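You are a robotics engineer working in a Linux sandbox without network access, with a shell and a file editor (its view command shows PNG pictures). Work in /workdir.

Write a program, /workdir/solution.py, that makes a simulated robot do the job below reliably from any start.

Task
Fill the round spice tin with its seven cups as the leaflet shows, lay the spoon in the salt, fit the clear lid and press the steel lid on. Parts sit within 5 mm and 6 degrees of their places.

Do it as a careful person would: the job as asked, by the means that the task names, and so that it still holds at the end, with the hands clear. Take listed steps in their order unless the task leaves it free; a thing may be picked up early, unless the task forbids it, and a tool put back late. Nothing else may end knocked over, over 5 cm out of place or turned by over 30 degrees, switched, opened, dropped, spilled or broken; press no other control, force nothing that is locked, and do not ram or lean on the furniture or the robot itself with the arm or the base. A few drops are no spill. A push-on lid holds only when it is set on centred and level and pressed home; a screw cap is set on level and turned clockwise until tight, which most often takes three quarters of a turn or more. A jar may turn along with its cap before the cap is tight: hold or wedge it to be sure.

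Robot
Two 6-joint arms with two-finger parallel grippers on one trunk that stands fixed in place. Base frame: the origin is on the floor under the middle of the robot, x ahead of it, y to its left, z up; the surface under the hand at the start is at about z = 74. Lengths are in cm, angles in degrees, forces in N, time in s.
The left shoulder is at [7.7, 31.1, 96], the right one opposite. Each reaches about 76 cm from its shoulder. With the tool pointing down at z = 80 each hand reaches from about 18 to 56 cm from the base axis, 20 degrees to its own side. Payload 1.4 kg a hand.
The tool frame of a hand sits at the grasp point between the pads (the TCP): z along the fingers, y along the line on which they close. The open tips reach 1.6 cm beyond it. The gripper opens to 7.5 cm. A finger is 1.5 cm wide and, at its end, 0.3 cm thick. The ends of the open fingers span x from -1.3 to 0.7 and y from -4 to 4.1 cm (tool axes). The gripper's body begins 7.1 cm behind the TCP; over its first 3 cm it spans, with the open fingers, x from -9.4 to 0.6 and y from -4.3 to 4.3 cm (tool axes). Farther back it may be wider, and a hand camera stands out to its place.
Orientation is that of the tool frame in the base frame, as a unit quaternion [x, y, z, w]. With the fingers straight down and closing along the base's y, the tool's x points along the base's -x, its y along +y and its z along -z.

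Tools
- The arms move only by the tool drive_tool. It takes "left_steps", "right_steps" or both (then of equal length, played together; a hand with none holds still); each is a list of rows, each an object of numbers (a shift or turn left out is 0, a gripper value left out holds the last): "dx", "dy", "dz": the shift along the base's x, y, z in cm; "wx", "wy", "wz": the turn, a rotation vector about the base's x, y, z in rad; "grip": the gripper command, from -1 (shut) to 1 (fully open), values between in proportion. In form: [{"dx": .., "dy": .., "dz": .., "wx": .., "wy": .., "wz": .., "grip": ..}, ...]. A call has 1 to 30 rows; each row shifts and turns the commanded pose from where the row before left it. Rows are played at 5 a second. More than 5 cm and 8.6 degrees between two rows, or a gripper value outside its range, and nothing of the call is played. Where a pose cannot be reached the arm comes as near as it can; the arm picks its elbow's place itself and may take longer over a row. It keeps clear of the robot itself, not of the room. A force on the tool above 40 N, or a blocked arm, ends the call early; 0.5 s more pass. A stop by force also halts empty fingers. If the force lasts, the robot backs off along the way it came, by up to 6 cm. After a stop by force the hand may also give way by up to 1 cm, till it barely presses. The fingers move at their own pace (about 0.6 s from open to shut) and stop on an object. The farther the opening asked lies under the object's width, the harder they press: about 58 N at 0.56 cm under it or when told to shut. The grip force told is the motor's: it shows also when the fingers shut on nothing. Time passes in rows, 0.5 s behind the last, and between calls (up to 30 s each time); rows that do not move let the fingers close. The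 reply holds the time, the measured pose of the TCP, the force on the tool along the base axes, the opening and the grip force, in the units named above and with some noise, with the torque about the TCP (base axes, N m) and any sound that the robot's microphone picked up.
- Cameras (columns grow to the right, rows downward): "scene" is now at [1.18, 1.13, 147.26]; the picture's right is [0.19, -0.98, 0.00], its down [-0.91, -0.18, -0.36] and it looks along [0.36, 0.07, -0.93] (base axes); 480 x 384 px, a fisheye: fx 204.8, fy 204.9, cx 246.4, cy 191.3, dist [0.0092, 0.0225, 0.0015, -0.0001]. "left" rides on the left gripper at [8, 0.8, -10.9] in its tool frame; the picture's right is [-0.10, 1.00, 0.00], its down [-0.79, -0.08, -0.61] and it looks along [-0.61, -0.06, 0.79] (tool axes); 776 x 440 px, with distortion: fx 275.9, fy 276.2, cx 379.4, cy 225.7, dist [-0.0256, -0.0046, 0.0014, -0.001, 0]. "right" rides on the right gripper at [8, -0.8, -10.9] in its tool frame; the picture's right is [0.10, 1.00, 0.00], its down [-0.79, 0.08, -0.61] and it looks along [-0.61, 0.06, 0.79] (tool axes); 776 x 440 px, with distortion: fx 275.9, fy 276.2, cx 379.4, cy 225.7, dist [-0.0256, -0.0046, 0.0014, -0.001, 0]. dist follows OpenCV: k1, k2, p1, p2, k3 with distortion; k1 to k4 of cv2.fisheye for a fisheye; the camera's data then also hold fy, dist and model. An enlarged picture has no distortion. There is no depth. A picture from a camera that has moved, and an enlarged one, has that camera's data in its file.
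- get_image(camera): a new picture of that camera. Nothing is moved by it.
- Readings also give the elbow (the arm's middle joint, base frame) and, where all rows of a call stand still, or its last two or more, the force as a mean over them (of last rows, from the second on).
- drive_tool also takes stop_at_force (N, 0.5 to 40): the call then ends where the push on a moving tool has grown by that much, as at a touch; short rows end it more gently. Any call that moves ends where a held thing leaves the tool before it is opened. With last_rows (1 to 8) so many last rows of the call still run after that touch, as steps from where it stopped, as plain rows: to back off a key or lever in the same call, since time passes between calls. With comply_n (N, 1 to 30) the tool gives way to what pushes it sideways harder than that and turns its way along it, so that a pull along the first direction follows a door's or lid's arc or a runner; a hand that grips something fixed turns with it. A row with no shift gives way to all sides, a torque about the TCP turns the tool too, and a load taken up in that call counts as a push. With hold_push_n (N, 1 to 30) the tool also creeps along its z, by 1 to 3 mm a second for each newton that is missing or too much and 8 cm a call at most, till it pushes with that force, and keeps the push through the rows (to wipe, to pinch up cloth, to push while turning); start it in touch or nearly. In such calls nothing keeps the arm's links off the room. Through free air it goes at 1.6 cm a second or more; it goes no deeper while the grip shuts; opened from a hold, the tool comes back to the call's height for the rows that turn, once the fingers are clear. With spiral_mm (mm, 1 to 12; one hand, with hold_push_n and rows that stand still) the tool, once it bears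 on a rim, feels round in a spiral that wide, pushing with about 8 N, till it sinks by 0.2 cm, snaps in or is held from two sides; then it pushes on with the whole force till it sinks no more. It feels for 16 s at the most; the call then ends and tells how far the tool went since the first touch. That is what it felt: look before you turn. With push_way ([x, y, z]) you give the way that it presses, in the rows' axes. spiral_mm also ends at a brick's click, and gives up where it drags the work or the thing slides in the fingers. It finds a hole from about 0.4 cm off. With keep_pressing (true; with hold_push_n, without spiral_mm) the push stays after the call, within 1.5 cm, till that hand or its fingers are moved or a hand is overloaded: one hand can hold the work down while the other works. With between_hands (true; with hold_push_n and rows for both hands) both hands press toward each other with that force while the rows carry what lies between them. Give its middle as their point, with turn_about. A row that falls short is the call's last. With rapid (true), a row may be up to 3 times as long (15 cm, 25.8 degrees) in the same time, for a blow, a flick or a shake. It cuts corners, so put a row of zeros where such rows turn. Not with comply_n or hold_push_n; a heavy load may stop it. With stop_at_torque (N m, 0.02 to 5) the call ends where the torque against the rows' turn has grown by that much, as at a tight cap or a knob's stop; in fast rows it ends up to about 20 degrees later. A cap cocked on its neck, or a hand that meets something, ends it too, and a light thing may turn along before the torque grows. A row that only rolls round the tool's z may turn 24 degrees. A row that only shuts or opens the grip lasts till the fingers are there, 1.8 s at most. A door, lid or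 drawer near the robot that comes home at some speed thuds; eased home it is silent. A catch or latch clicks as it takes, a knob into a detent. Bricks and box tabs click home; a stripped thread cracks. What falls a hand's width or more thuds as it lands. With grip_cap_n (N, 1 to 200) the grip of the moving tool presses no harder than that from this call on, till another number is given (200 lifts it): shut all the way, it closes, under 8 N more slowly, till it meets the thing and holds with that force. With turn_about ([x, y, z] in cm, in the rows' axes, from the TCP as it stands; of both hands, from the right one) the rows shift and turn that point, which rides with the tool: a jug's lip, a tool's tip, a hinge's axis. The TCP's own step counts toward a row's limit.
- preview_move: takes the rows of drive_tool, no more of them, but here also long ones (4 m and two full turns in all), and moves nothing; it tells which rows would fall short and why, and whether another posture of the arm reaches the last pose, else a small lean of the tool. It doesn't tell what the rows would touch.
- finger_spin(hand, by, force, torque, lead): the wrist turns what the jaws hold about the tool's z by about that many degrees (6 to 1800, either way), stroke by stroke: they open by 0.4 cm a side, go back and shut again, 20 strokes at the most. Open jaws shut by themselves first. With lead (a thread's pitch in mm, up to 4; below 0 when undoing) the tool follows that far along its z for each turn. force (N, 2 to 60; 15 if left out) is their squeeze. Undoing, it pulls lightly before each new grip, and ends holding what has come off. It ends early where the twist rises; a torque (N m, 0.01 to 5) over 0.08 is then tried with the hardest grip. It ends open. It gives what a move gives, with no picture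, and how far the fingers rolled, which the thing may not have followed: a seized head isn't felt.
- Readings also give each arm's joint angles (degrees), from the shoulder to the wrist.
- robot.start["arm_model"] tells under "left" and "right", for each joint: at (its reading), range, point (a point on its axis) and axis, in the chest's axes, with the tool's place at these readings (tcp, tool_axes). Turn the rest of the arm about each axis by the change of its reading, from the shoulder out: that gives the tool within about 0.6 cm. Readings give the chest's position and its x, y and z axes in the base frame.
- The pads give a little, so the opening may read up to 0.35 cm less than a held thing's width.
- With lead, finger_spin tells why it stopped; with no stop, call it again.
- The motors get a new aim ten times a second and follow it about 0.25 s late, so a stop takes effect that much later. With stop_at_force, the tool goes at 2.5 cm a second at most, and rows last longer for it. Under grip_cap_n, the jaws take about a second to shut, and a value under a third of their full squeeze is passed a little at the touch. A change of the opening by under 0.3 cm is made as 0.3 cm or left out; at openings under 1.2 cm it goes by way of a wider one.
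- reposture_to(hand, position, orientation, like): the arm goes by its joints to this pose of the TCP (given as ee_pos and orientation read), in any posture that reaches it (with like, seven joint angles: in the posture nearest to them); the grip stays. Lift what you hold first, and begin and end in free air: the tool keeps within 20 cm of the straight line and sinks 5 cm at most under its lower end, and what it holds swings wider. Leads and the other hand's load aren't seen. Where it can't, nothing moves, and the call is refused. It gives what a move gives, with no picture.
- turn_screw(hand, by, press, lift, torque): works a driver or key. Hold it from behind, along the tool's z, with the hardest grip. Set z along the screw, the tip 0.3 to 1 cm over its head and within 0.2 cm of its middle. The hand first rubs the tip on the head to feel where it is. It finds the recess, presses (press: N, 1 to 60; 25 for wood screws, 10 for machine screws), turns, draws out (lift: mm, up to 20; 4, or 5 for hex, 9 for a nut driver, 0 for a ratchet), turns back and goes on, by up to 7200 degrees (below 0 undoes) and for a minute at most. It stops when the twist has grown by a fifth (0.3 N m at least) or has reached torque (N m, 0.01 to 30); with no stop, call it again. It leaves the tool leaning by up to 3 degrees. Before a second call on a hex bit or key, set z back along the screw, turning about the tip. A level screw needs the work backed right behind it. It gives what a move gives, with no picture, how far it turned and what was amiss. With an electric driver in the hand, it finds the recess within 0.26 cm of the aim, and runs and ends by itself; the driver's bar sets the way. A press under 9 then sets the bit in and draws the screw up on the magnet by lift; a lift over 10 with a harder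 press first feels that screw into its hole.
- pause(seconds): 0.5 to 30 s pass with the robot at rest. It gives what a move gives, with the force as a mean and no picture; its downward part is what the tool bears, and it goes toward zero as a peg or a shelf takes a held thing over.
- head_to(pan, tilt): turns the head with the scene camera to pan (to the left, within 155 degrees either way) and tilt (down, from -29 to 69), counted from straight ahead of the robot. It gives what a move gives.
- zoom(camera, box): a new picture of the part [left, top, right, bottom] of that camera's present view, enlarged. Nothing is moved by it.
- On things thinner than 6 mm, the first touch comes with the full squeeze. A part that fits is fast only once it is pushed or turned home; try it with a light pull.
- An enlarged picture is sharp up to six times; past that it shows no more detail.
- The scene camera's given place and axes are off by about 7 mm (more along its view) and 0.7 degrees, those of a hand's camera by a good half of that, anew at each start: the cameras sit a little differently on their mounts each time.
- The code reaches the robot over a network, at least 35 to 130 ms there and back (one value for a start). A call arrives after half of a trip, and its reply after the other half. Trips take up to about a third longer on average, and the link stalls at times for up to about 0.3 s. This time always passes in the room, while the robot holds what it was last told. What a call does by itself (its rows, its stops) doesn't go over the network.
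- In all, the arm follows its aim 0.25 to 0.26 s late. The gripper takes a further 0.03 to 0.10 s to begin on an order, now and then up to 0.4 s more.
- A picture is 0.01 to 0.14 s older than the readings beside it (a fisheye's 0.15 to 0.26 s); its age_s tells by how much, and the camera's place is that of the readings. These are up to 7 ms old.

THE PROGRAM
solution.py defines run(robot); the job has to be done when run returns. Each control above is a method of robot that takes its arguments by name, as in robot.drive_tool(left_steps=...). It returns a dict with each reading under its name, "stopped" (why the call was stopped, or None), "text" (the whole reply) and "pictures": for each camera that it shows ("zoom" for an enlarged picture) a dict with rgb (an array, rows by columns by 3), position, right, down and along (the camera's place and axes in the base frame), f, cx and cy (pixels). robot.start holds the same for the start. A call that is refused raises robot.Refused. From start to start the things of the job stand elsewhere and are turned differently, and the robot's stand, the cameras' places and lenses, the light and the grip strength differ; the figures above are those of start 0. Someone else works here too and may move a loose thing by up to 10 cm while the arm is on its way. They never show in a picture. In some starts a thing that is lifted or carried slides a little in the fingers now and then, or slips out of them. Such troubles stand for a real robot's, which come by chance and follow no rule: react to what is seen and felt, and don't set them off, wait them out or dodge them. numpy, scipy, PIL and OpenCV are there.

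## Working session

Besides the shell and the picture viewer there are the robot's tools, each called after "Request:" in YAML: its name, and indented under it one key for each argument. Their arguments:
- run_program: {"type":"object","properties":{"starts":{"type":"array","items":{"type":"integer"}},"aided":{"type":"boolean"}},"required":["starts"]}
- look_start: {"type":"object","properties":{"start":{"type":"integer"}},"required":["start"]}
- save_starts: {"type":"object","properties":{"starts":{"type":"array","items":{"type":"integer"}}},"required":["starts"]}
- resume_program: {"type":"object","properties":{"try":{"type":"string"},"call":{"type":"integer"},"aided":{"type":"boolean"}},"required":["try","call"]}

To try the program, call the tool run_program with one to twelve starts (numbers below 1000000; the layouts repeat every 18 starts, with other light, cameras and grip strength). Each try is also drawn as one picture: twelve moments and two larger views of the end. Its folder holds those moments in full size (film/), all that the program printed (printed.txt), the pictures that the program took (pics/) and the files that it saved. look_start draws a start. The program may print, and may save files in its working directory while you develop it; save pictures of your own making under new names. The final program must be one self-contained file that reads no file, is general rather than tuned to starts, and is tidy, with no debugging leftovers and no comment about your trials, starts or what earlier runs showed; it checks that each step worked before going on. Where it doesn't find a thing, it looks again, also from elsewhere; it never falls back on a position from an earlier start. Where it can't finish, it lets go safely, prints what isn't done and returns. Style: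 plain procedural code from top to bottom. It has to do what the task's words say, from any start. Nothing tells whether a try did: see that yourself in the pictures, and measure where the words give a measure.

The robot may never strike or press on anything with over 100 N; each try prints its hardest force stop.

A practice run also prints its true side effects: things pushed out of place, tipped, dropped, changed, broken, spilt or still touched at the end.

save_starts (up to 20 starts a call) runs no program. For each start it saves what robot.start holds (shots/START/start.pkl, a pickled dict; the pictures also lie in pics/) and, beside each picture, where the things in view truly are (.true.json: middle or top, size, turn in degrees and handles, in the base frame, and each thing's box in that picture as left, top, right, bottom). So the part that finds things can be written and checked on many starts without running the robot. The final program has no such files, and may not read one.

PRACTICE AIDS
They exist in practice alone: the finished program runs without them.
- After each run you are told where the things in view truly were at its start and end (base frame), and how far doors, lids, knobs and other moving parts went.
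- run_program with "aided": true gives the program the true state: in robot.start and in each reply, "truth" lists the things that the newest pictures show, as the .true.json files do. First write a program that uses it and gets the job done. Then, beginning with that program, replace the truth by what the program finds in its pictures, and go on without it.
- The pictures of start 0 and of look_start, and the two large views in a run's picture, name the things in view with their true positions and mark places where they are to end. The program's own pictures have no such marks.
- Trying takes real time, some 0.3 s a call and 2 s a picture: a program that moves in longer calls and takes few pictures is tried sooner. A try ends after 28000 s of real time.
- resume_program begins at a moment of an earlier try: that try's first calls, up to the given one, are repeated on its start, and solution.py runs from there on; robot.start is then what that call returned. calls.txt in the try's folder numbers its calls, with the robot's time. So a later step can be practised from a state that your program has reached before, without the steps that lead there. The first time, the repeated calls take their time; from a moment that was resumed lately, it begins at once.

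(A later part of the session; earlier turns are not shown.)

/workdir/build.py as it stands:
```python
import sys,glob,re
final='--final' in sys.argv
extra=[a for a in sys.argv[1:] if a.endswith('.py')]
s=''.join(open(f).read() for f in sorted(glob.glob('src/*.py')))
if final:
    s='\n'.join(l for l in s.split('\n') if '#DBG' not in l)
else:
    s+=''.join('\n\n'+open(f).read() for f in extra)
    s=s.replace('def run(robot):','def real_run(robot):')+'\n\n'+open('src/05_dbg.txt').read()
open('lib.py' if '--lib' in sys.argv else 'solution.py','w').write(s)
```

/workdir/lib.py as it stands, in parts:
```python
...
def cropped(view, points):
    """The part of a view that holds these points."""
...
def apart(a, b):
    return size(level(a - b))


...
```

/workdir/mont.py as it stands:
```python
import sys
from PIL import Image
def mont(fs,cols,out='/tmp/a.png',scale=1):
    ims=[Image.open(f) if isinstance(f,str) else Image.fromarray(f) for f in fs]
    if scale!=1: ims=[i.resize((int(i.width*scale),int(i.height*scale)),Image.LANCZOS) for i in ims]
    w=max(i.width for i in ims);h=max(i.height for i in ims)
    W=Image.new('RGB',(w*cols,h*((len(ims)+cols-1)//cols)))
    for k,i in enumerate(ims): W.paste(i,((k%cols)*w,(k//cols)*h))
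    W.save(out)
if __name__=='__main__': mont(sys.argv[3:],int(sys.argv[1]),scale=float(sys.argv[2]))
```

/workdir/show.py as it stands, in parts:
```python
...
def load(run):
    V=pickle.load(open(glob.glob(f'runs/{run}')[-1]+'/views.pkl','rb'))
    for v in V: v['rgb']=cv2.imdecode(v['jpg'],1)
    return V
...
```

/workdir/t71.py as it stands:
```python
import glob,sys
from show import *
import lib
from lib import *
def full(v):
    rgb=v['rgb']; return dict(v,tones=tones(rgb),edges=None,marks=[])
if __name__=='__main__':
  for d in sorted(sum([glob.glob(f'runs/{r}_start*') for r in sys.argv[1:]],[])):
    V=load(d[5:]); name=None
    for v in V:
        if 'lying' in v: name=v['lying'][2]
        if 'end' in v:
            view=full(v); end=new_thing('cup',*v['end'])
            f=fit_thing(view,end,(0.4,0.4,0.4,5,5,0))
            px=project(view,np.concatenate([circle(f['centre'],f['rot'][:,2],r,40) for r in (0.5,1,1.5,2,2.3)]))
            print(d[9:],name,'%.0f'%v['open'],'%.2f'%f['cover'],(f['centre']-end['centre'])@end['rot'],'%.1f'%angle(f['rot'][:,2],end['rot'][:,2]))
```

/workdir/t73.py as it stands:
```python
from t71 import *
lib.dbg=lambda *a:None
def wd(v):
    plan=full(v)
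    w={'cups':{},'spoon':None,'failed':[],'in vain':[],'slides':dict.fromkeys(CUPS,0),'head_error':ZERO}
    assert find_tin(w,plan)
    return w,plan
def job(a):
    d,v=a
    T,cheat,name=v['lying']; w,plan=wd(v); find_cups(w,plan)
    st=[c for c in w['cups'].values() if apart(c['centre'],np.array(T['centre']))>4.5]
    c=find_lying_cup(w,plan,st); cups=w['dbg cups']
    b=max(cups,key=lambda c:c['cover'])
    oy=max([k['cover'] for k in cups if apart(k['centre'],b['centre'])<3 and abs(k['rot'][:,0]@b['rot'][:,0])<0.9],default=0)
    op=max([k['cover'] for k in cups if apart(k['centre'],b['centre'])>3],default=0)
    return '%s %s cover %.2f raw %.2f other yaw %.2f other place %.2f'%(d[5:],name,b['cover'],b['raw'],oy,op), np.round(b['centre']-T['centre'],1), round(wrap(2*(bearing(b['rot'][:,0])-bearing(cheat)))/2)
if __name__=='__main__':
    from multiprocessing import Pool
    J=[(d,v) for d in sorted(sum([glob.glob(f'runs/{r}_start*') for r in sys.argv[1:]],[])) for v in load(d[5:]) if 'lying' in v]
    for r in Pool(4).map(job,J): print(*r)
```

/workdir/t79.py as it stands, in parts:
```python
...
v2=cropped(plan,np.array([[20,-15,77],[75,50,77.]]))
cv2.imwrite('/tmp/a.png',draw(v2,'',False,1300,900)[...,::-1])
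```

Request:
run_program:
  starts: [90000,90001,90002,90003,90004,90005,90006,90007,90008,90009,90010,90011]
  aided: true

```text
start 90000: the program ran to its end; ended at 770 s after 611 calls; force stops 0; side effects: none; picture: runs/084_start90000/film.png
truly, at the start (base frame, cm): round spice tin middle [43.5, -12.0, 77.4], turned -90.0 degrees; salt cup middle [27.2, 22.9, 76.8], turned -97.0 degrees; turmeric cup middle [37.8, 16.3, 76.8], turned 177.0 degrees; chilli cup middle [59.4, 26.2, 76.0], turned -12.0 degrees; fennel cup middle [49.0, 7.5, 76.8], turned -90.0 degrees; mustard cup middle [27.6, 31.8, 76.5], turned 11.0 degrees; coriander cup middle [49.8, 27.8, 76.8], turned -106.0 degrees; cumin cup middle [51.0, 17.7, 76.8], turned 158.0 degrees; little spice spoon middle [27.7, 3.9, 75.2], turned 149.0 degrees; clear inner lid middle [34.7, -56.6, 75.5], turned 24.0 degrees; spice tin lid middle [46.3, -33.1, 76.1], turned 89.0 degrees; square beech board middle [40.0, 16.5, 74.4], turned -90.0 degrees; grey drying mat middle [41.4, -41.5, 74.2], turned -91.0 degrees
truly, at the end (base frame, cm): round spice tin middle [43.5, -12.0, 77.4], turned -90.0 degrees; salt cup middle [43.5, -12.0, 76.3], turned 64.0 degrees; turmeric cup middle [37.9, -11.9, 77.0], turned 102.0 degrees; chilli cup middle [46.5, -7.0, 76.3], turned -29.0 degrees; fennel cup middle [40.7, -7.0, 76.3], turned -15.0 degrees; mustard cup middle [27.6, 31.8, 76.5], turned 11.0 degrees; coriander cup middle [49.8, 27.8, 76.8], turned -106.0 degrees; cumin cup middle [51.0, 17.7, 76.8], turned 158.0 degrees; little spice spoon middle [27.7, 3.9, 75.2], turned 149.0 degrees; clear inner lid middle [34.7, -56.6, 75.5], turned 24.0 degrees; spice tin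 lid middle [46.3, -33.1, 76.1], turned 89.0 degrees; grey drying mat middle [41.4, -41.5, 74.2], turned -91.0 degrees
False 4

start 90001: the program ran to its end; ended at 698 s after 519 calls; force stops 0; side effects: none; picture: runs/084_start90001/film.png
truly, at the start (base frame, cm): round spice tin middle [49.1, -12.8, 77.4], turned -84.0 degrees; salt cup middle [34.3, 18.3, 76.5], turned -48.0 degrees; turmeric cup middle [47.7, 31.9, 76.5], turned 2.0 degrees; chilli cup middle [66.3, 16.6, 76.4], turned -93.0 degrees; fennel cup middle [59.0, 7.5, 76.8], turned -90.0 degrees; mustard cup middle [57.6, 28.3, 76.8], turned -31.0 degrees; coriander cup middle [50.7, 19.7, 76.8], turned 88.0 degrees; cumin cup middle [59.0, 16.5, 76.8], turned -90.0 degrees; little spice spoon middle [40.2, 5.7, 75.2], turned -105.0 degrees; clear inner lid middle [47.0, -58.9, 75.5], turned -140.0 degrees; spice tin lid middle [53.7, -33.9, 76.1], turned -179.0 degrees; grey drying mat middle [52.9, -44.2, 74.2], turned -92.0 degrees
truly, at the end (base frame, cm): round spice tin middle [49.1, -12.7, 77.4], turned -84.0 degrees; salt cup middle [49.0, -12.7, 76.3], turned 174.0 degrees; turmeric cup middle [47.7, 31.9, 76.5], turned 2.0 degrees; chilli cup middle [47.2, -9.0, 80.3], turned -98.0 degrees; fennel cup middle [46.3, -7.9, 76.3], turned -167.0 degrees; mustard cup middle [57.6, 28.3, 76.8], turned -30.0 degrees; coriander cup middle [50.7, 19.7, 76.8], turned 88.0 degrees; cumin cup middle [59.0, 16.5, 76.8], turned -90.0 degrees; little spice spoon middle [40.2, 5.7, 75.2], turned -105.0 degrees; clear inner lid middle [47.0, -58.9, 75.5], turned -140.0 degrees; spice tin lid middle [53.7, -33.9, 76.1], turned -179.0 degrees; grey drying mat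 middle [52.9, -44.2, 74.2], turned -92.0 degrees
A move was cut short: stopped in row 3 (right hand): the held thing left the tool; the commanded pose is now the measured one
False 4

start 90002: the program ran to its end; ended at 481 s after 379 calls; force stops 0; side effects: none; picture: runs/084_start90002/film.png
truly, at the start (base frame, cm): round spice tin middle [53.5, -2.0, 77.4], turned -90.0 degrees; salt cup middle [50.0, 17.5, 76.8], turned -90.0 degrees; turmeric cup middle [41.0, 26.5, 76.8], turned -90.0 degrees; chilli cup middle [59.0, 35.5, 76.8], turned -90.0 degrees; fennel cup middle [59.0, 17.5, 76.8], turned -90.0 degrees; mustard cup middle [52.9, 43.2, 76.0], turned -12.0 degrees; coriander cup middle [41.3, 40.3, 76.8], turned -9.0 degrees; cumin cup middle [63.4, 27.3, 76.8], turned -18.0 degrees; little spice spoon middle [39.7, 12.3, 75.0], turned 157.0 degrees; clear inner lid middle [39.7, -49.3, 75.5], turned 8.0 degrees; spice tin lid middle [54.7, -24.9, 76.1], turned 91.0 degrees; square beech board middle [50.0, 26.5, 74.4], turned -90.0 degrees; grey drying mat middle [50.0, -33.4, 74.2], turned -89.0 degrees
truly, at the end (base frame, cm): round spice tin middle [53.5, -2.1, 77.4], turned -90.0 degrees; salt cup middle [53.6, -2.1, 76.3], turned -46.0 degrees; turmeric cup middle [41.0, 26.5, 76.8], turned -90.0 degrees; chilli cup middle [59.0, 35.5, 76.8], turned -90.0 degrees; fennel cup middle [50.5, 3.3, 77.0], turned -146.0 degrees; mustard cup middle [52.9, 43.2, 76.0], turned -12.0 degrees; coriander cup middle [54.0, -2.4, 80.0], turned -81.0 degrees; cumin cup middle [63.4, 27.3, 76.8], turned -18.0 degrees; little spice spoon middle [39.7, 12.3, 75.0], turned 157.0 degrees; clear inner lid middle [39.7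, -49.3, 75.5], turned 8.0 degrees; spice tin lid middle [54.7, -24.9, 76.1], turned 91.0 degrees
False 3

start 90003: the program ran to its end; ended at 557 s after 408 calls; force stops 0; side effects: none; picture: runs/084_start90003/film.png
truly, at the start (base frame, cm): round spice tin middle [43.5, -2.0, 77.4], turned -90.0 degrees; salt cup middle [40.0, 17.5, 76.8], turned -90.0 degrees; turmeric cup middle [29.5, 27.7, 76.8], turned 2.0 degrees; chilli cup middle [58.4, 36.9, 76.0], turned -141.0 degrees; fennel cup middle [49.0, 17.5, 76.8], turned -90.0 degrees; mustard cup middle [37.0, 41.7, 76.5], turned 172.0 degrees; coriander cup middle [27.7, 42.9, 76.4], turned -69.0 degrees; cumin cup middle [58.4, 24.2, 76.0], turned 138.0 degrees; little spice spoon middle [34.4, 17.5, 75.2], turned -90.0 degrees; clear inner lid middle [37.0, -46.0, 75.5], turned 67.0 degrees; spice tin lid middle [42.9, -24.3, 76.1], turned 86.0 degrees; square beech board middle [40.0, 26.5, 74.4], turned -90.0 degrees; grey drying mat middle [37.6, -32.5, 74.2], turned -94.0 degrees
truly, at the end (base frame, cm): round spice tin middle [43.5, -2.0, 77.4], turned -90.0 degrees; salt cup middle [43.4, -1.7, 76.3], turned -111.0 degrees; turmeric cup middle [29.5, 27.7, 76.8], turned 2.0 degrees; chilli cup middle [58.4, 36.9, 76.0], turned -141.0 degrees; fennel cup middle [43.3, -1.3, 80.2], turned -132.0 degrees; mustard cup middle [37.0, 41.7, 76.5], turned 172.0 degrees; coriander cup middle [27.7, 42.9, 76.4], turned -69.0 degrees; cumin cup middle [58.4, 24.2, 76.0], turned 138.0 degrees; little spice spoon middle [34.4, 17.5, 75.2], turned -90.0 degrees; clear inner lid middle [37.0, -46.0, 75.5], turned 67.0 degrees; spice tin lid middle [42.9, -24.3, 76.1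], turned 86.0 degrees; grey drying mat middle [37.6, -32.5, 74.2], turned -94.0 degrees; square beech board middle [40.0, 26.5, 74.4], turned -90.0 degrees
A move was cut short: stopped in row 6 (left hand): the held thing left the tool; the commanded pose is now the measured one
False 1

start 90004: the program ran to its end; ended at 379 s after 243 calls; force stops 0; side effects: salt cup is still touched; picture: runs/084_start90004/film.png
truly, at the start (base frame, cm): round spice tin middle [43.5, -7.0, 77.4], turned -90.0 degrees; salt cup middle [25.2, 21.7, 76.6], turned 74.0 degrees; turmeric cup middle [49.9, 37.2, 76.5], turned -21.0 degrees; chilli cup middle [56.2, 28.6, 76.4], turned -114.0 degrees; fennel cup middle [49.0, 12.5, 76.8], turned -90.0 degrees; mustard cup middle [30.2, 32.1, 76.8], turned -147.0 degrees; coriander cup middle [38.8, 21.2, 76.8], turned 44.0 degrees; cumin cup middle [57.4, 14.9, 76.0], turned -79.0 degrees; little spice spoon middle [30.2, 6.4, 75.0], turned -117.0 degrees; clear inner lid middle [30.8, -51.6, 75.5], turned 17.0 degrees; spice tin lid middle [44.8, -28.9, 76.1], turned 94.0 degrees; square beech board middle [40.0, 21.5, 74.4], turned -90.0 degrees; grey drying mat middle [40.7, -37.8, 74.2], turned -86.0 degrees
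truly, at the end (base frame, cm): round spice tin middle [43.5, -7.0, 77.4], turned -90.0 degrees; salt cup middle [12.0, 4.1, 16.6], turned 149.0 degrees; turmeric cup middle [49.9, 37.2, 76.5], turned -21.0 degrees; chilli cup middle [56.2, 28.6, 76.4], turned -114.0 degrees; fennel cup middle [49.0, 12.5, 76.8], turned -90.0 degrees; mustard cup middle [30.2, 32.1, 76.8], turned -147.0 degrees; coriander cup middle [38.8, 21.2, 76.8], turned 44.0 degrees; cumin cup middle [57.4, 14.9, 76.0], turned -79.0 degrees; little spice spoon middle [30.2, 6.4, 75.0], turned -117.0 degrees; clear inner lid middle [30.8, -51.6, 75.5], turned 17.0 degrees; spice tin lid middle [44.8, -28.9, 76.1], turned 94.0 degrees; grey drying mat middle [40.7, -37.8, 74.2], turned -86.0 degrees
False 1

start 90005: the program ran to its end; ended at 356 s after 290 calls; force stops 0; side effects: none; picture: runs/084_start90005/film.png
truly, at the start (base frame, cm): round spice tin middle [51.3, -13.3, 77.4], turned -85.0 degrees; salt cup middle [39.3, 0.8, 76.5], turned 168.0 degrees; turmeric cup middle [38.3, 19.4, 76.8], turned 0.0 degrees; chilli cup middle [65.1, 26.8, 76.6], turned -36.0 degrees; fennel cup middle [59.0, 7.5, 76.8], turned -90.0 degrees; mustard cup middle [39.8, 29.1, 76.8], turned 52.0 degrees; coriander cup middle [49.7, 20.9, 76.8], turned 39.0 degrees; cumin cup middle [66.2, 16.0, 76.4], turned 127.0 degrees; little spice spoon middle [50.5, 9.7, 75.2], turned -30.0 degrees; clear inner lid middle [52.4, -57.7, 75.5], turned -178.0 degrees; spice tin lid middle [57.1, -37.8, 76.1], turned 81.0 degrees; square beech board middle [50.0, 16.5, 74.4], turned -90.0 degrees
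truly, at the end (base frame, cm): round spice tin middle [51.3, -13.3, 77.4], turned -85.0 degrees; salt cup middle [54.7, -17.9, 77.0], turned -61.0 degrees; turmeric cup middle [38.3, 19.4, 76.8], turned 0.0 degrees; chilli cup middle [65.1, 26.8, 76.6], turned -36.0 degrees; fennel cup middle [46.8, -9.5, 76.3], turned 177.0 degrees; mustard cup middle [39.8, 29.1, 76.8], turned 52.0 degrees; coriander cup middle [49.7, 20.9, 76.8], turned 39.0 degrees; cumin cup middle [66.2, 16.0, 76.4], turned 127.0 degrees; little spice spoon middle [50.5, 9.7, 75.2], turned -30.0 degrees; clear inner lid middle [52.4, -57.7, 75.5], turned -178.0 degrees; spice tin lid middle [57.1, -37.8, 76.1], turned 81.0 degrees; grey drying mat middle [51.0, -45.4, 74.2], turned -99.0 degrees
False 2

start 90006: the program ran to its end; ended at 182 s after 159 calls; force stops 0; side effects: none; picture: runs/084_start90006/film.png
truly, at the start (base frame, cm): round spice tin middle [51.7, -24.2, 77.4], turned -88.0 degrees; salt cup middle [50.0, -2.5, 76.8], turned -90.0 degrees; turmeric cup middle [41.0, 6.5, 76.8], turned -90.0 degrees; chilli cup middle [68.3, 16.8, 76.0], turned -66.0 degrees; fennel cup middle [59.0, -2.5, 76.8], turned -90.0 degrees; mustard cup middle [58.5, 4.7, 76.8], turned -100.0 degrees; coriander cup middle [51.9, 12.9, 76.8], turned -103.0 degrees; cumin cup middle [68.9, 7.4, 76.0], turned 161.0 degrees; little spice spoon middle [44.4, -8.1, 74.7], turned -1.0 degrees; clear inner lid middle [50.5, -69.1, 75.5], turned 147.0 degrees; spice tin lid middle [56.0, -46.8, 76.1], turned 178.0 degrees
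truly, at the end (base frame, cm): round spice tin middle [51.7, -24.2, 77.4], turned -88.0 degrees; salt cup middle [51.8, -24.1, 76.3], turned -115.0 degrees; turmeric cup middle [41.0, 6.5, 76.8], turned -90.0 degrees; chilli cup middle [68.3, 16.8, 76.0], turned -66.0 degrees; fennel cup middle [57.2, -22.1, 76.9], turned -77.0 degrees; mustard cup middle [58.5, 4.7, 76.8], turned -100.0 degrees; coriander cup middle [51.9, 12.9, 76.8], turned -102.0 degrees; cumin cup middle [68.9, 7.4, 76.0], turned 161.0 degrees; little spice spoon middle [44.4, -8.1, 74.7], turned -1.0 degrees; clear inner lid middle [50.5, -69.1, 75.5], turned 147.0 degrees; spice tin lid middle [56.0, -46.8, 76.1], turned 178.0 degrees
False 1

start 90007: the program ran to its end; ended at 246 s after 190 calls; force stops 0; side effects: none; picture: runs/084_start90007/film.png
truly, at the start (base frame, cm): round spice tin middle [50.5, -23.7, 77.4], turned -90.0 degrees; salt cup middle [49.9, -0.5, 76.8], turned -90.0 degrees; turmeric cup middle [38.6, 10.7, 76.8], turned -172.0 degrees; chilli cup middle [70.3, 12.7, 76.0], turned -151.0 degrees; fennel cup middle [63.2, 1.5, 76.8], turned -180.0 degrees; mustard cup middle [38.2, 21.1, 76.8], turned -169.0 degrees; coriander cup middle [50.4, 13.0, 76.8], turned -56.0 degrees; cumin cup middle [58.9, 8.4, 76.8], turned -90.0 degrees; little spice spoon middle [43.1, -4.7, 75.2], turned -128.0 degrees; clear inner lid middle [42.0, -71.8, 75.5], turned 174.0 degrees; spice tin lid middle [53.1, -49.2, 76.1], turned 21.0 degrees; grey drying mat middle [52.5, -56.7, 74.2], turned -92.0 degrees
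truly, at the end (base frame, cm): round spice tin middle [50.5, -23.7, 77.4], turned -90.0 degrees; salt cup middle [50.6, -23.6, 76.3], turned -120.0 degrees; turmeric cup middle [38.6, 10.7, 76.8], turned -172.0 degrees; chilli cup middle [70.3, 12.7, 76.0], turned -151.0 degrees; fennel cup middle [46.0, -19.8, 76.9], turned 51.0 degrees; mustard cup middle [38.2, 21.1, 76.8], turned -169.0 degrees; coriander cup middle [50.4, 13.0, 76.8], turned -56.0 degrees; cumin cup middle [58.9, 8.4, 76.8], turned -90.0 degrees; little spice spoon middle [43.1, -4.7, 75.2], turned -128.0 degrees; clear inner lid middle [42.0, -71.8, 75.5], turned 174.0 degrees; spice tin lid middle [53.1, -49.2, 76.1], turned 21.0 degrees; grey drying mat middle [52.5, -56.7, 74.2], turned -92.0 degrees
False 1

start 90008: the program ran to its end; ended at 432 s after 374 calls; force stops 0; side effects: none; picture: runs/084_start90008/film.png
truly, at the start (base frame, cm): round spice tin middle [42.0, -10.3, 77.4], turned -91.0 degrees; salt cup middle [40.0, 12.5, 76.8], turned -90.0 degrees; turmeric cup middle [28.5, 21.2, 76.8], turned 93.0 degrees; chilli cup middle [58.6, 21.7, 76.0], turned -122.0 degrees; fennel cup middle [49.0, 12.5, 76.8], turned -90.0 degrees; mustard cup middle [37.6, 22.9, 76.8], turned 61.0 degrees; coriander cup middle [46.5, 30.6, 76.8], turned -142.0 degrees; cumin cup middle [49.0, 21.5, 76.8], turned -90.0 degrees; little spice spoon middle [30.2, 11.2, 75.2], turned -76.0 degrees; clear inner lid middle [30.6, -53.3, 75.5], turned 88.0 degrees; spice tin lid middle [45.9, -32.3, 76.1], turned 92.0 degrees; grey drying mat middle [41.4, -40.9, 74.2], turned -88.0 degrees; square beech board middle [40.0, 21.5, 74.4], turned -90.0 degrees
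truly, at the end (base frame, cm): round spice tin middle [42.0, -10.3, 77.4], turned -91.0 degrees; salt cup middle [42.1, -10.3, 76.3], turned -144.0 degrees; turmeric cup middle [28.5, 21.2, 76.8], turned 93.0 degrees; chilli cup middle [36.4, -12.7, 77.0], turned -70.0 degrees; fennel cup middle [39.3, -5.5, 76.3], turned -130.0 degrees; mustard cup middle [37.6, 22.9, 76.8], turned 61.0 degrees; coriander cup middle [46.5, 30.6, 76.8], turned -142.0 degrees; cumin cup middle [49.0, 21.5, 76.8], turned -90.0 degrees; little spice spoon middle [30.2, 11.2, 75.2], turned -76.0 degrees; clear inner lid middle [30.6, -53.3, 75.5], turned 88.0 degrees; spice tin lid middle [45.9, -32.3, 76.1], turned 92.0 degrees; grey drying mat middle [41.4, -40.9, 74.2], turned -88.0 degrees
False 3

start 90009: the program ran to its end; ended at 356 s after 286 calls; force stops 0; side effects: none; picture: runs/084_start90009/film.png
truly, at the start (base frame, cm): round spice tin middle [48.5, -7.0, 77.4], turned -90.0 degrees; salt cup middle [40.9, 6.8, 76.7], turned -108.0 degrees; turmeric cup middle [36.0, 21.5, 76.8], turned -90.0 degrees; chilli cup middle [54.2, 27.2, 76.8], turned -143.0 degrees; fennel cup middle [61.6, 14.0, 76.3], turned 88.0 degrees; mustard cup middle [33.2, 37.5, 76.4], turned -119.0 degrees; coriander cup middle [51.1, 37.5, 76.4], turned 55.0 degrees; cumin cup middle [64.9, 25.6, 76.0], turned -87.0 degrees; little spice spoon middle [31.0, 15.2, 74.9], turned 48.0 degrees; clear inner lid middle [40.9, -55.5, 75.5], turned -106.0 degrees; spice tin lid middle [43.2, -30.8, 76.1], turned -147.0 degrees; square beech board middle [45.0, 21.5, 74.4], turned -90.0 degrees; grey drying mat middle [44.9, -38.2, 74.2], turned -90.0 degrees
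truly, at the end (base frame, cm): round spice tin middle [48.5, -7.0, 77.4], turned -90.0 degrees; salt cup middle [48.6, -7.1, 76.3], turned 155.0 degrees; turmeric cup middle [36.0, 21.5, 76.8], turned -90.0 degrees; chilli cup middle [54.2, 27.2, 76.8], turned -143.0 degrees; fennel cup middle [42.9, -7.4, 76.9], turned 78.0 degrees; mustard cup middle [33.2, 37.5, 76.4], turned -119.0 degrees; coriander cup middle [45.6, -2.3, 76.3], turned -9.0 degrees; cumin cup middle [64.9, 25.6, 76.0], turned -87.0 degrees; little spice spoon middle [31.0, 15.2, 74.9], turned 48.0 degrees; clear inner lid middle [40.9, -55.5, 75.5], turned -106.0 degrees; spice tin lid middle [43.2, -30.8, 76.1], turned -147.0 degrees; grey drying mat middle [44.9, -38.2, 74.2], turned -90.0 degrees
False 2

start 90010: the program ran to its end; ended at 208 s after 180 calls; force stops 0; side effects: none; picture: runs/084_start90010/film.png
truly, at the start (base frame, cm): round spice tin middle [35.4, -14.4, 77.4], turned -83.0 degrees; salt cup middle [32.6, 1.7, 76.6], turned -6.0 degrees; turmeric cup middle [23.1, 15.4, 76.8], turned 154.0 degrees; chilli cup middle [44.0, 25.5, 76.8], turned -90.0 degrees; fennel cup middle [44.0, 7.5, 76.8], turned -90.0 degrees; mustard cup middle [25.4, 29.8, 76.8], turned -132.0 degrees; coriander cup middle [34.1, 23.0, 76.8], turned 94.0 degrees; cumin cup middle [44.0, 16.5, 76.8], turned -90.0 degrees; little spice spoon middle [20.1, 3.9, 75.0], turned 152.0 degrees; clear inner lid middle [28.7, -58.4, 75.5], turned 85.0 degrees; spice tin lid middle [41.6, -40.2, 76.1], turned 82.0 degrees; square beech board middle [35.0, 16.5, 74.4], turned -90.0 degrees; spice tin leaflet middle [69.3, -15.4, 87.3], turned -96.0 degrees; grey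 drying mat middle [35.7, -47.9, 74.2], turned -98.0 degrees
truly, at the end (base frame, cm): round spice tin middle [35.4, -14.4, 77.4], turned -83.0 degrees; salt cup middle [35.5, -14.5, 76.3], turned -27.0 degrees; turmeric cup middle [23.1, 15.4, 76.8], turned 154.0 degrees; chilli cup middle [44.0, 25.5, 76.8], turned -90.0 degrees; fennel cup middle [35.7, -20.6, 77.0], turned 1.0 degrees; mustard cup middle [25.4, 29.8, 76.8], turned -132.0 degrees; coriander cup middle [34.1, 23.0, 76.8], turned 94.0 degrees; cumin cup middle [44.0, 16.5, 76.8], turned -90.0 degrees; little spice spoon middle [20.1, 3.9, 75.0], turned 152.0 degrees; clear inner lid middle [28.7, -58.4, 75.5], turned 85.0 degrees; spice tin lid middle [41.6, -40.2, 76.1], turned 82.0 degrees; grey drying mat middle [35.7, -47.9, 74.2], turned -98.0 degrees
False 1

start 90011: the program ran to its end; ended at 630 s after 465 calls; force stops 0; side effects: none; picture: runs/084_start90011/film.png
truly, at the start (base frame, cm): round spice tin middle [42.2, -7.8, 77.4], turned -90.0 degrees; salt cup middle [45.1, 13.9, 76.8], turned 178.0 degrees; turmeric cup middle [30.4, 37.1, 76.5], turned 118.0 degrees; chilli cup middle [55.4, 28.9, 76.5], turned 22.0 degrees; fennel cup middle [59.2, 17.0, 76.0], turned -157.0 degrees; mustard cup middle [44.2, 38.4, 76.0], turned 91.0 degrees; coriander cup middle [31.3, 20.5, 76.8], turned -26.0 degrees; cumin cup middle [49.0, 21.5, 76.8], turned -90.0 degrees; little spice spoon middle [32.8, 11.5, 75.2], turned -128.0 degrees; clear inner lid middle [41.3, -52.6, 75.5], turned 168.0 degrees; spice tin lid middle [46.3, -30.5, 76.1], turned 93.0 degrees; square beech board middle [40.0, 21.5, 74.4], turned -90.0 degrees; grey drying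 mat middle [42.0, -39.3, 74.2], turned -87.0 degrees
truly, at the end (base frame, cm): round spice tin middle [42.2, -7.8, 77.4], turned -90.0 degrees; salt cup middle [42.1, -7.6, 76.3], turned 146.0 degrees; turmeric cup middle [30.4, 37.1, 76.5], turned 118.0 degrees; chilli cup middle [55.4, 28.9, 76.5], turned 22.0 degrees; fennel cup middle [41.3, -5.7, 80.3], turned 121.0 degrees; mustard cup middle [44.2, 38.4, 76.0], turned 91.0 degrees; coriander cup middle [31.3, 20.5, 76.8], turned -26.0 degrees; cumin cup middle [49.0, 21.5, 76.8], turned -90.0 degrees; little spice spoon middle [32.8, 11.5, 75.2], turned -128.0 degrees; clear inner lid middle [41.3, -52.6, 75.5], turned 168.0 degrees; spice tin lid middle [46.3, -30.5, 76.1], turned 93.0 degrees; grey drying mat middle [42.0, -39.3, 74.2], turned -87.0 degrees
A move was cut short: stopped in row 4 (left hand): the held thing left the tool; the commanded pose is now the measured one
False 2
```

```bash
cd /workdir && for f in runs/084*/log.txt; do echo $f; grep -E "DROPPED|TRUE|STOPPED" $f | cut -c1-150 | awk '!s[$3 $4 $5 $6 $7]++'; done; for d in 051_start90052 060_start90069 065_start90090; do echo $d; grep -E "STOPPED|====" runs/$d/log.txt | tail -4 | cut -c1-220; done
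```

```text
runs/084_start90000/log.txt
  22.7 v1   TRUE  mustard cup [27.6, 31.8, 76.5] tilt 15 from tin 46.6 True
  77.5 v7   DROPPED salt cup [37.75  8.5  86.55]
  90.7 v8   TRUE fresh salt cup [29.9, 12.1, 77.5] tilt 87 from tin 27.7 True
  90.7 v8   TRUE fresh mustard cup [27.6, 31.8, 76.5] tilt 15 from tin 46.6 True
 206.5 v23  DROPPED salt cup [42.66 -9.22 88.43]
 219.2 v24  TRUE fresh salt cup [42.4, -6.3, 77.4] tilt 61 from tin 5.8 True
 287.1 v36  DROPPED salt cup [ 41.19 -14.17  88.35]
 299.2 v37  TRUE fresh salt cup [44.7, -11.8, 76.3] tilt 0 from tin 1.2 True
 734.9 v109 DROPPED turmeric cup [ 39.24 -11.6   88.72]
 747.6 v112 TRUE fresh turmeric cup [37.9, -11.9, 77.0] tilt 87 from tin 5.6 False
runs/084_start90001/log.txt
  10.3 v1   TRUE  salt cup [34.3, 18.3, 76.5] tilt 13 from tin 34.4 True
  10.3 v1   TRUE  turmeric cup [47.7, 31.9, 76.5] tilt 14 from tin 44.7 True
  10.3 v1   TRUE  chilli cup [66.3, 16.6, 76.4] tilt 11 from tin 34.1 True
  66.1 v6   DROPPED salt cup [ 45.59 -10.94  88.39]
  78.2 v7   TRUE fresh salt cup [46.5, -8.1, 76.3] tilt 0 from tin 5.3 True
  78.2 v7   TRUE fresh turmeric cup [47.7, 31.9, 76.5] tilt 14 from tin 44.6 True
  78.2 v7   TRUE fresh chilli cup [66.3, 16.6, 76.4] tilt 11 from tin 34.0 True
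 127.8 v13  DROPPED salt cup [ 46.09 -13.45  88.28]
 139.9 v14  TRUE fresh salt cup [45.7, -13.1, 76.3] tilt 0 from tin 3.4 True
 185.8 v19  STOPPED stopped in row 3 (right hand): the held thing left the tool; the commanded pose is now the measured one [4.9, 1.8, 0.0] [ 46.05 -1
 249.7 v26  DROPPED salt cup [ 47.98 -12.88  88.26]
 261.7 v27  TRUE fresh salt cup [48.7, -13.2, 76.3] tilt 0 from tin 0.6 True
 663.4 v76  DROPPED chilli cup [ 45.9  -12.86  88.39]
 675.5 v79  TRUE fresh chilli cup [47.2, -9.0, 80.3] tilt 0 from tin 4.2 False
runs/084_start90002/log.txt
  96.5 v11  DROPPED salt cup [50.91  2.67 87.97]
 109.5 v12  TRUE fresh salt cup [44.5, 8.5, 76.7] tilt 87 from tin 13.9 True
 381.8 v50  DROPPED fennel cup [51.58  0.6  87.33]
 394.5 v53  TRUE fresh fennel cup [50.6, 3.3, 77.0] tilt 86 from tin 6.1 True
 445.8 v57  DROPPED fennel cup [51.8   0.28 87.66]
 458.7 v60  TRUE fresh fennel cup [50.5, 3.3, 77.0] tilt 86 from tin 6.2 False
 458.7 v60  TRUE fresh coriander cup [54.0, -2.4, 80.0] tilt 35 from tin 0.6 False
runs/084_start90003/log.txt
  22.4 v1   TRUE  mustard cup [37.0, 41.7, 76.5] tilt 16 from tin 44.2 True
  22.4 v1   TRUE  coriander cup [27.7, 42.9, 76.4] tilt 11 from tin 47.6 True
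 106.4 v12  STOPPED stopped in row 6 (left hand): the held thing left the tool; the commanded pose is now the measured one [-4.6, 1.9, 0.3] [42.97 12.
 241.4 v36  DROPPED fennel cup [43.59 -0.44 88.42]
 254.5 v37  TRUE fresh fennel cup [43.5, -1.8, 80.1] tilt 22 from tin 0.2 True
 254.5 v37  TRUE fresh mustard cup [37.0, 41.7, 76.5] tilt 16 from tin 44.2 True
 254.5 v37  TRUE fresh coriander cup [27.7, 42.9, 76.4] tilt 11 from tin 47.6 True
 279.7 v39  TRUE  fennel cup [43.5, -1.8, 80.1] tilt 22 from tin 0.2 True
 372.3 v51  TRUE  fennel cup [43.3, -1.3, 80.2] tilt 13 from tin 0.7 True
runs/084_start90004/log.txt
  17.2 v1   TRUE  salt cup [25.2, 21.7, 76.6] tilt 19 from tin 34.0 True
  17.2 v1   TRUE  turmeric cup [49.9, 37.2, 76.5] tilt 13 from tin 44.7 True
  17.2 v1   TRUE  chilli cup [56.2, 28.6, 76.4] tilt 11 from tin 37.8 True
  74.5 v6   DROPPED salt cup [37.58 -2.3  88.94]
  88.0 v7   TRUE fresh salt cup [12.0, 4.1, 16.6] tilt 89 from tin 33.4 True
  88.0 v7   TRUE fresh turmeric cup [49.9, 37.2, 76.5] tilt 13 from tin 44.7 True
  88.0 v7   TRUE fresh chilli cup [56.2, 28.6, 76.4] tilt 11 from tin 37.8 True
 112.1 v10  TRUE  salt cup [12.0, 4.1, 16.6] tilt 89 from tin 33.4 True
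runs/084_start90005/log.txt
  16.3 v1   TRUE  salt cup [39.3, 0.8, 76.5] tilt 13 from tin 18.5 True
  16.3 v1   TRUE  chilli cup [65.1, 26.8, 76.6] tilt 17 from tin 42.4 True
  16.3 v1   TRUE  cumin cup [66.2, 16.0, 76.4] tilt 11 from tin 32.9 True
  69.3 v6   DROPPED salt cup [ 50.01 -11.26  88.31]
  81.2 v7   TRUE fresh salt cup [49.3, -7.7, 76.9] tilt 89 from tin 5.9 True
  81.2 v7   TRUE fresh chilli cup [65.1, 26.8, 76.6] tilt 17 from tin 42.3 True
  81.2 v7   TRUE fresh cumin cup [66.2, 16.0, 76.4] tilt 11 from tin 32.8 True
 187.3 v39  TRUE  salt cup [51.6, -13.6, 77.0] tilt 87 from tin 0.5 True
 324.8 v54  DROPPED fennel cup [ 52.86 -14.38  88.5 ]
 336.7 v57  TRUE fresh salt cup [54.7, -17.9, 77.0] tilt 87 from tin 5.7 False
 336.7 v57  TRUE fresh fennel cup [46.8, -9.5, 76.3] tilt 180 from tin 5.9 False
runs/084_start90006/log.txt
 151.0 v29  DROPPED fennel cup [ 52.72 -27.66  88.61]
 161.3 v32  TRUE fresh fennel cup [57.2, -22.1, 76.9] tilt 89 from tin 5.9 False
runs/084_start90007/log.txt
 214.4 v29  DROPPED fennel cup [ 49.55 -23.38  87.89]
 224.9 v32  TRUE fresh fennel cup [46.0, -19.8, 76.9] tilt 89 from tin 6.0 False
runs/084_start90008/log.txt
  62.8 v7   DROPPED salt cup [40.28 -7.89 88.16]
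  76.4 v8   TRUE fresh salt cup [40.5, -6.5, 76.3] tilt 0 from tin 4.1 True
 124.1 v15  DROPPED salt cup [40.51 -8.22 87.78]
 136.4 v16  TRUE fresh salt cup [40.6, -7.7, 76.3] tilt 0 from tin 3.0 True
 399.2 v65  DROPPED chilli cup [ 36.04 -10.35  88.69]
 413.2 v68  TRUE fresh chilli cup [36.4, -12.7, 77.0] tilt 86 from tin 6.1 False
runs/084_start90009/log.txt
  15.0 v1   TRUE  salt cup [40.9, 6.8, 76.7] tilt 20 from tin 15.8 True
  15.0 v1   TRUE  fennel cup [61.6, 14.0, 76.3] tilt 9 from tin 24.8 True
  15.0 v1   TRUE  mustard cup [33.2, 37.5, 76.4] tilt 12 from tin 47.1 True
  15.0 v1   TRUE  coriander cup [51.1, 37.5, 76.4] tilt 12 from tin 44.6 True
 114.1 v18  TRUE  fennel cup [61.7, 14.0, 76.3] tilt 9 from tin 24.8 True
 161.4 v23  DROPPED fennel cup [37.06 -1.71 87.84]
 174.4 v24  TRUE fresh fennel cup [40.2, 2.0, 76.0] tilt 0 from tin 12.2 True
 174.4 v24  TRUE fresh mustard cup [33.2, 37.5, 76.4] tilt 12 from tin 47.1 True
 174.4 v24  TRUE fresh coriander cup [51.1, 37.5, 76.4] tilt 12 from tin 44.6 True
 217.8 v30  DROPPED fennel cup [46.95 -5.25 88.16]
 230.8 v31  TRUE fresh fennel cup [43.3, -5.2, 77.0] tilt 86 from tin 5.5 True
 334.0 v53  TRUE  fennel cup [42.9, -7.4, 76.9] tilt 89 from tin 5.6 False
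runs/084_start90010/log.txt
  21.3 v1   TRUE  salt cup [32.6, 1.7, 76.6] tilt 20 from tin 16.3 True
 178.5 v30  DROPPED fennel cup [ 36.78 -17.7   88.97]
 190.1 v33  TRUE fresh fennel cup [35.7, -20.6, 77.0] tilt 88 from tin 6.2 False
runs/084_start90011/log.txt
  15.0 v1   TRUE  turmeric cup [30.4, 37.1, 76.5] tilt 14 from tin 46.4 True
  15.0 v1   TRUE  chilli cup [55.4, 28.9, 76.5] tilt 14 from tin 39.0 True
  74.7 v9   STOPPED stopped in row 4 (left hand): the held thing left the tool; the commanded pose is now the measured one [-2.7, 2.0, -0.4] [41.91 -7
 195.9 v22  DROPPED fennel cup [41.14 -5.99 88.05]
 209.7 v23  TRUE fresh turmeric cup [30.4, 37.1, 76.5] tilt 14 from tin 46.4 True
 209.7 v23  TRUE fresh chilli cup [55.4, 28.9, 76.5] tilt 14 from tin 39.0 True
 209.7 v23  TRUE fresh fennel cup [37.2, -5.8, 76.3] tilt 0 from tin 5.4 True
 326.6 v40  DROPPED fennel cup [41.31 -6.15 88.4 ]
 340.2 v41  TRUE fresh fennel cup [41.3, -5.7, 80.3] tilt 0 from tin 2.3 True
 364.5 v43  TRUE  fennel cup [41.3, -5.7, 80.3] tilt 0 from tin 2.3 True
051_start90052
060_start90069
 819.7 v123 STOPPED stopped in row 5 (left hand): the held thing left the tool; the commanded pose is now the measured one [-8.0, -0.2, -0.8]
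 829.7 v124 ==== coriander cup left pitch 60 yaw 0 w 5.4 [-0.33  0.    1.15] room -0.26 [78.56 36.89 78.  ] 5 -> [50.38 12.35 78.8 ] -20 STOP
 858.5 v127 ==== coriander cup right pitch 5 yaw 0 w 5.4 [0.02 0.   0.7 ] room 0.34 [ 25.89 -33.96  78.4 ] -59 -> [ 47.84 -12.8   78.6 ] 50 TIN
 883.9 v129 ==== coriander cup right pitch 5 yaw 0 w 5.4 [0.02 0.   0.7 ] room 0.32 [ 25.88 -35.4   78.4 ] -51 -> [ 47.93 -12.98  78.6 ] 50 TIN
065_start90090
 410.9 v73  ==== turmeric cup right pitch 35 yaw 0 w 5.4 [-0.07  0.    0.86] room 0.38 [37.66 15.16 78.8 ] 55 -> [ 49.18 -12.98  78.6 ] -15 TIN
 451.6 v79  STOPPED stopped in row 5 (right hand): the held thing left the tool; the commanded pose is now the measured one [-0.1, -0.1, -1.9] [38.76 10.96 87.29] 
 465.4 v80  ==== turmeric cup right pitch 35 yaw 0 w 5.4 [-0.07  0.    0.86] room 0.38 [38.17 14.14 78.8 ] 55 -> [ 49.16 -12.97  78.6 ] -15 TIN
 541.1 v94  ==== turmeric cup right pitch 30 yaw 0 w 4.0 [0.08 0.   0.99] room 0.60 [ 49.26 -13.17  78.3 ] 0 -> [ 48.94 -13.02  78.3 ] 0 TINgrep: runs/051_start90052/log.txt: No such file or directory
```

```bash
cd /workdir && cat > t80.py <<'EOF'
import glob,re,numpy as np
num=lambda s:np.array([float(x) for x in re.findall(r'-?\d+\.?\d*',s)])
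for f in sorted(glob.glob('runs/0*_start*/log.txt')):
    L=open(f).read().split('\n'); tin=None; name=None; start=None; tg=0
    for i,l in enumerate(L):
        if 'SURVEY [' in l: tin=num(l.split('SURVEY')[1].split(']')[0])
        if '====' in l:
            name=' '.join(l.split('====')[1].split()[:2]); b=re.findall(r'\[([^\]]*)\]',l)
            start=num(b[1]) if len(b)>2 else None; end=num(b[2]) if len(b)>2 else None
        if ' gap 0 ' in l: tg=float(l.split()[0])
        if 'STOPPED' in l and 'left the tool' in l:
            b=re.findall(r'\[([^\]]*)\]',l)
            if len(b)>1 and tin is not None and start is not None:
                p=num(b[1]); print(f[5:-8],name.ljust(16),'t since grip %.1f'%(float(l.split()[0])-tg),re.search(r'row \d+',l).group(0),'from start %.1f up %.1f'%(np.linalg.norm((p-start)[:2]),p[2]-start[2]),'from tin %.1f z %.1f'%(np.linalg.norm((p-tin)[:2]),p[2]),'to end %.1f'%np.linalg.norm((p-end)[:2]))
EOF
python3 t80.py; grep -l "left the tool" runs/*/printed.txt | wc -l; cat runs/*/printed.txt | grep -c "left the tool"; ls -d runs/*/ | wc -l; cat runs/*/printed.txt | grep "left the tool" | grep -o "row [0-9]*" | sort -k2 -n | uniq -c | tr '\n' ' '
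```

```text
065_start90089 mustard cup      t since grip 7.7 row 3 from start 2.0 up 6.2 from tin 46.2 z 85.0 to end 45.9
065_start90090 turmeric cup     t since grip 9.5 row 5 from start 4.3 up 8.5 from tin 24.4 z 87.3 to end 26.1
065_start90092 spice tin        t since grip 7.3 row 3 from start 2.1 up 6.6 from tin 23.7 z 82.1 to end 23.7
065_start90094 salt cup         t since grip 4.3 row 2 from start 1.8 up 3.2 from tin 35.1 z 81.6 to end 35.1
068_start90099 cumin cup        t since grip 8.2 row 4 from start 2.6 up 9.6 from tin 14.4 z 87.6 to end 17.6
068_start90099 coriander cup    t since grip 5.4 row 3 from start 0.4 up 3.0 from tin 17.1 z 81.0 to end 14.4
068_start90099 mustard cup      t since grip 4.4 row 3 from start 0.7 up 3.5 from tin 16.9 z 81.5 to end 11.3
068_start90101 chilli cup       t since grip 5.9 row 3 from start 2.2 up 3.8 from tin 36.8 z 81.8 to end 31.1
068_start90107 coriander cup    t since grip 9.7 row 6 from start 11.5 up 9.3 from tin 21.7 z 88.1 to end 27.7
070_start90110 clear inner      t since grip 8.2 row 5 from start 1.0 up 13.5 from tin 48.3 z 87.5 to end 48.3
070_start90114 clear inner      t since grip 9.3 row 6 from start 5.4 up 13.2 from tin 39.9 z 88.0 to end 39.9
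070_start90117 cumin cup        t since grip 9.1 row 5 from start 2.1 up 9.7 from tin 14.6 z 87.7 to end 17.4
083_start90147 chilli cup       t since grip 11.5 row 8 from start 16.3 up 8.7 from tin 25.8 z 86.7 to end 20.0
083_start90148 coriander cup    t since grip 13.8 row 21 from start 32.7 up 1.5 from tin 16.5 z 80.3 to end 0.3
083_start90150 mustard cup      t since grip 13.4 row 23 from start 35.2 up 1.5 from tin 15.0 z 80.3 to end 1.5
083_start90150 little spice     t since grip 1.0 row 2 from start 2.4 up 2.2 from tin 17.5 z 77.0 to end 17.5
083_start90150 clear inner      t since grip 9.2 row 5 from start 3.6 up 12.9 from tin 41.6 z 87.8 to end 41.6
083_start90152 fennel cup       t since grip 6.1 row 3 from start 2.5 up 4.1 from tin 25.9 z 82.9 to end 22.2
083_start90154 mustard cup      t since grip 9.0 row 7 from start 10.5 up 7.1 from tin 36.6 z 85.9 to end 36.5
083_start90155 salt cup         t since grip 4.0 row 2 from start 0.9 up 2.2 from tin 21.6 z 81.0 to end 21.6
084_start90001 salt cup         t since grip 10.5 row 3 from start 1.7 up 7.7 from tin 1.8 z 86.0 to end 1.8
084_start90003 salt cup         t since grip 9.7 row 6 from start 11.8 up 8.6 from tin 14.2 z 87.4 to end 14.2
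084_start90011 salt cup         t since grip 15.8 row 4 from start 21.7 up 7.6 from tin 0.9 z 86.4 to end 0.9
38
52
311
      1 row 1       7 row 2      18 row 3       4 row 4       7 row 5       3 row 6       1 row 7       2 row 8       1 row 10       1 row 12       1 row 14       1 row 16       1 row 17       1 row 19       1 row 21       1 row 23       1 row 25 
```

```bash
cd /workdir && python3 build.py --lib && cat show.py | head -40 && cat > t81.py <<'EOF'
from t73 import *
def cases(runs=('084',)):
    for d in sorted(sum([glob.glob(f'runs/{r}_start*') for r in runs],[])):
        for k,v in enumerate(load(d[5:])):
            if v.get('fresh'): yield d[5:],k,v
if __name__=='__main__':
    ims=[]
    seen=set()
    for d,k,v in cases():
        T=v['T']; tin=np.array(T['round spice tin']['centre'])
        bad=[(n,t) for n,t in T.items() if n.endswith(' cup') and (t['tilt']>25 or t['centre'][2]>78) and apart(np.array(t['centre']),tin)<9]
        key=(d,str(bad))
        if not bad or key in seen: continue
        seen.add(key)
        c=cropped(full(v),tin+np.array([[-13,-13,0],[13,13,0]]))
        im=cv2.resize(c['rgb'],(380,380),interpolation=cv2.INTER_CUBIC).copy()
        im=np.clip(im*(110/np.median(im)),0,255).astype(np.uint8)
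        cv2.putText(im,'%s v%d %s'%(d[-3:],k,' '.join('%s %d'%(n[:3],t['tilt']) for n,t in bad)),(3,15),0,0.5,(255,255,0),1)
        ims.append(im)
    while len(ims)%4: ims.append(0*ims[0])
    cv2.imwrite('/tmp/a.png',np.vstack([np.hstack(ims[i:i+4]) for i in range(0,len(ims),4)])[...,::-1])
EOF
python3 t81.py
```

```text
import sys,pickle,cv2,numpy as np,glob
from mont import mont
def load(run):
    V=pickle.load(open(glob.glob(f'runs/{run}')[-1]+'/views.pkl','rb'))
    for v in V: v['rgb']=cv2.imdecode(v['jpg'],1)
    return V
def draw(v,label='',marks=True,W=640,H=480):
    im=(255*(v['rgb']/255.)**0.7).astype(np.uint8); k=min(W/im.shape[1],H/im.shape[0])
    im=cv2.resize(im,None,fx=k,fy=k,interpolation=cv2.INTER_AREA if k<1 else cv2.INTER_CUBIC)
    if marks:
      for px,good in v.get('marks',[]):
        for p,g in zip(px+v['middle'],good):
            if np.abs(p).max()<5000: cv2.circle(im,tuple(np.round((p+.5)*k-.5).astype(int)),1,(0,255,0) if g else (255,0,255),-1)
    cv2.putText(im,label,(4,16),0,0.6,(255,255,0),2)
    return im
if __name__=='__main__':
    V=load(sys.argv[1]); cols=int(sys.argv[2]); W=1560//cols
    ids=[]
    for a in sys.argv[3:]:
        if a=='n': continue
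        ids+=list(range(int(a.split('-')[0]),int(a.split('-')[-1])+1))
    mont([draw(V[i-1],f'v{i}','n' not in sys.argv,W,int(W*.7)) for i in ids if i<=len(V)],cols)
```

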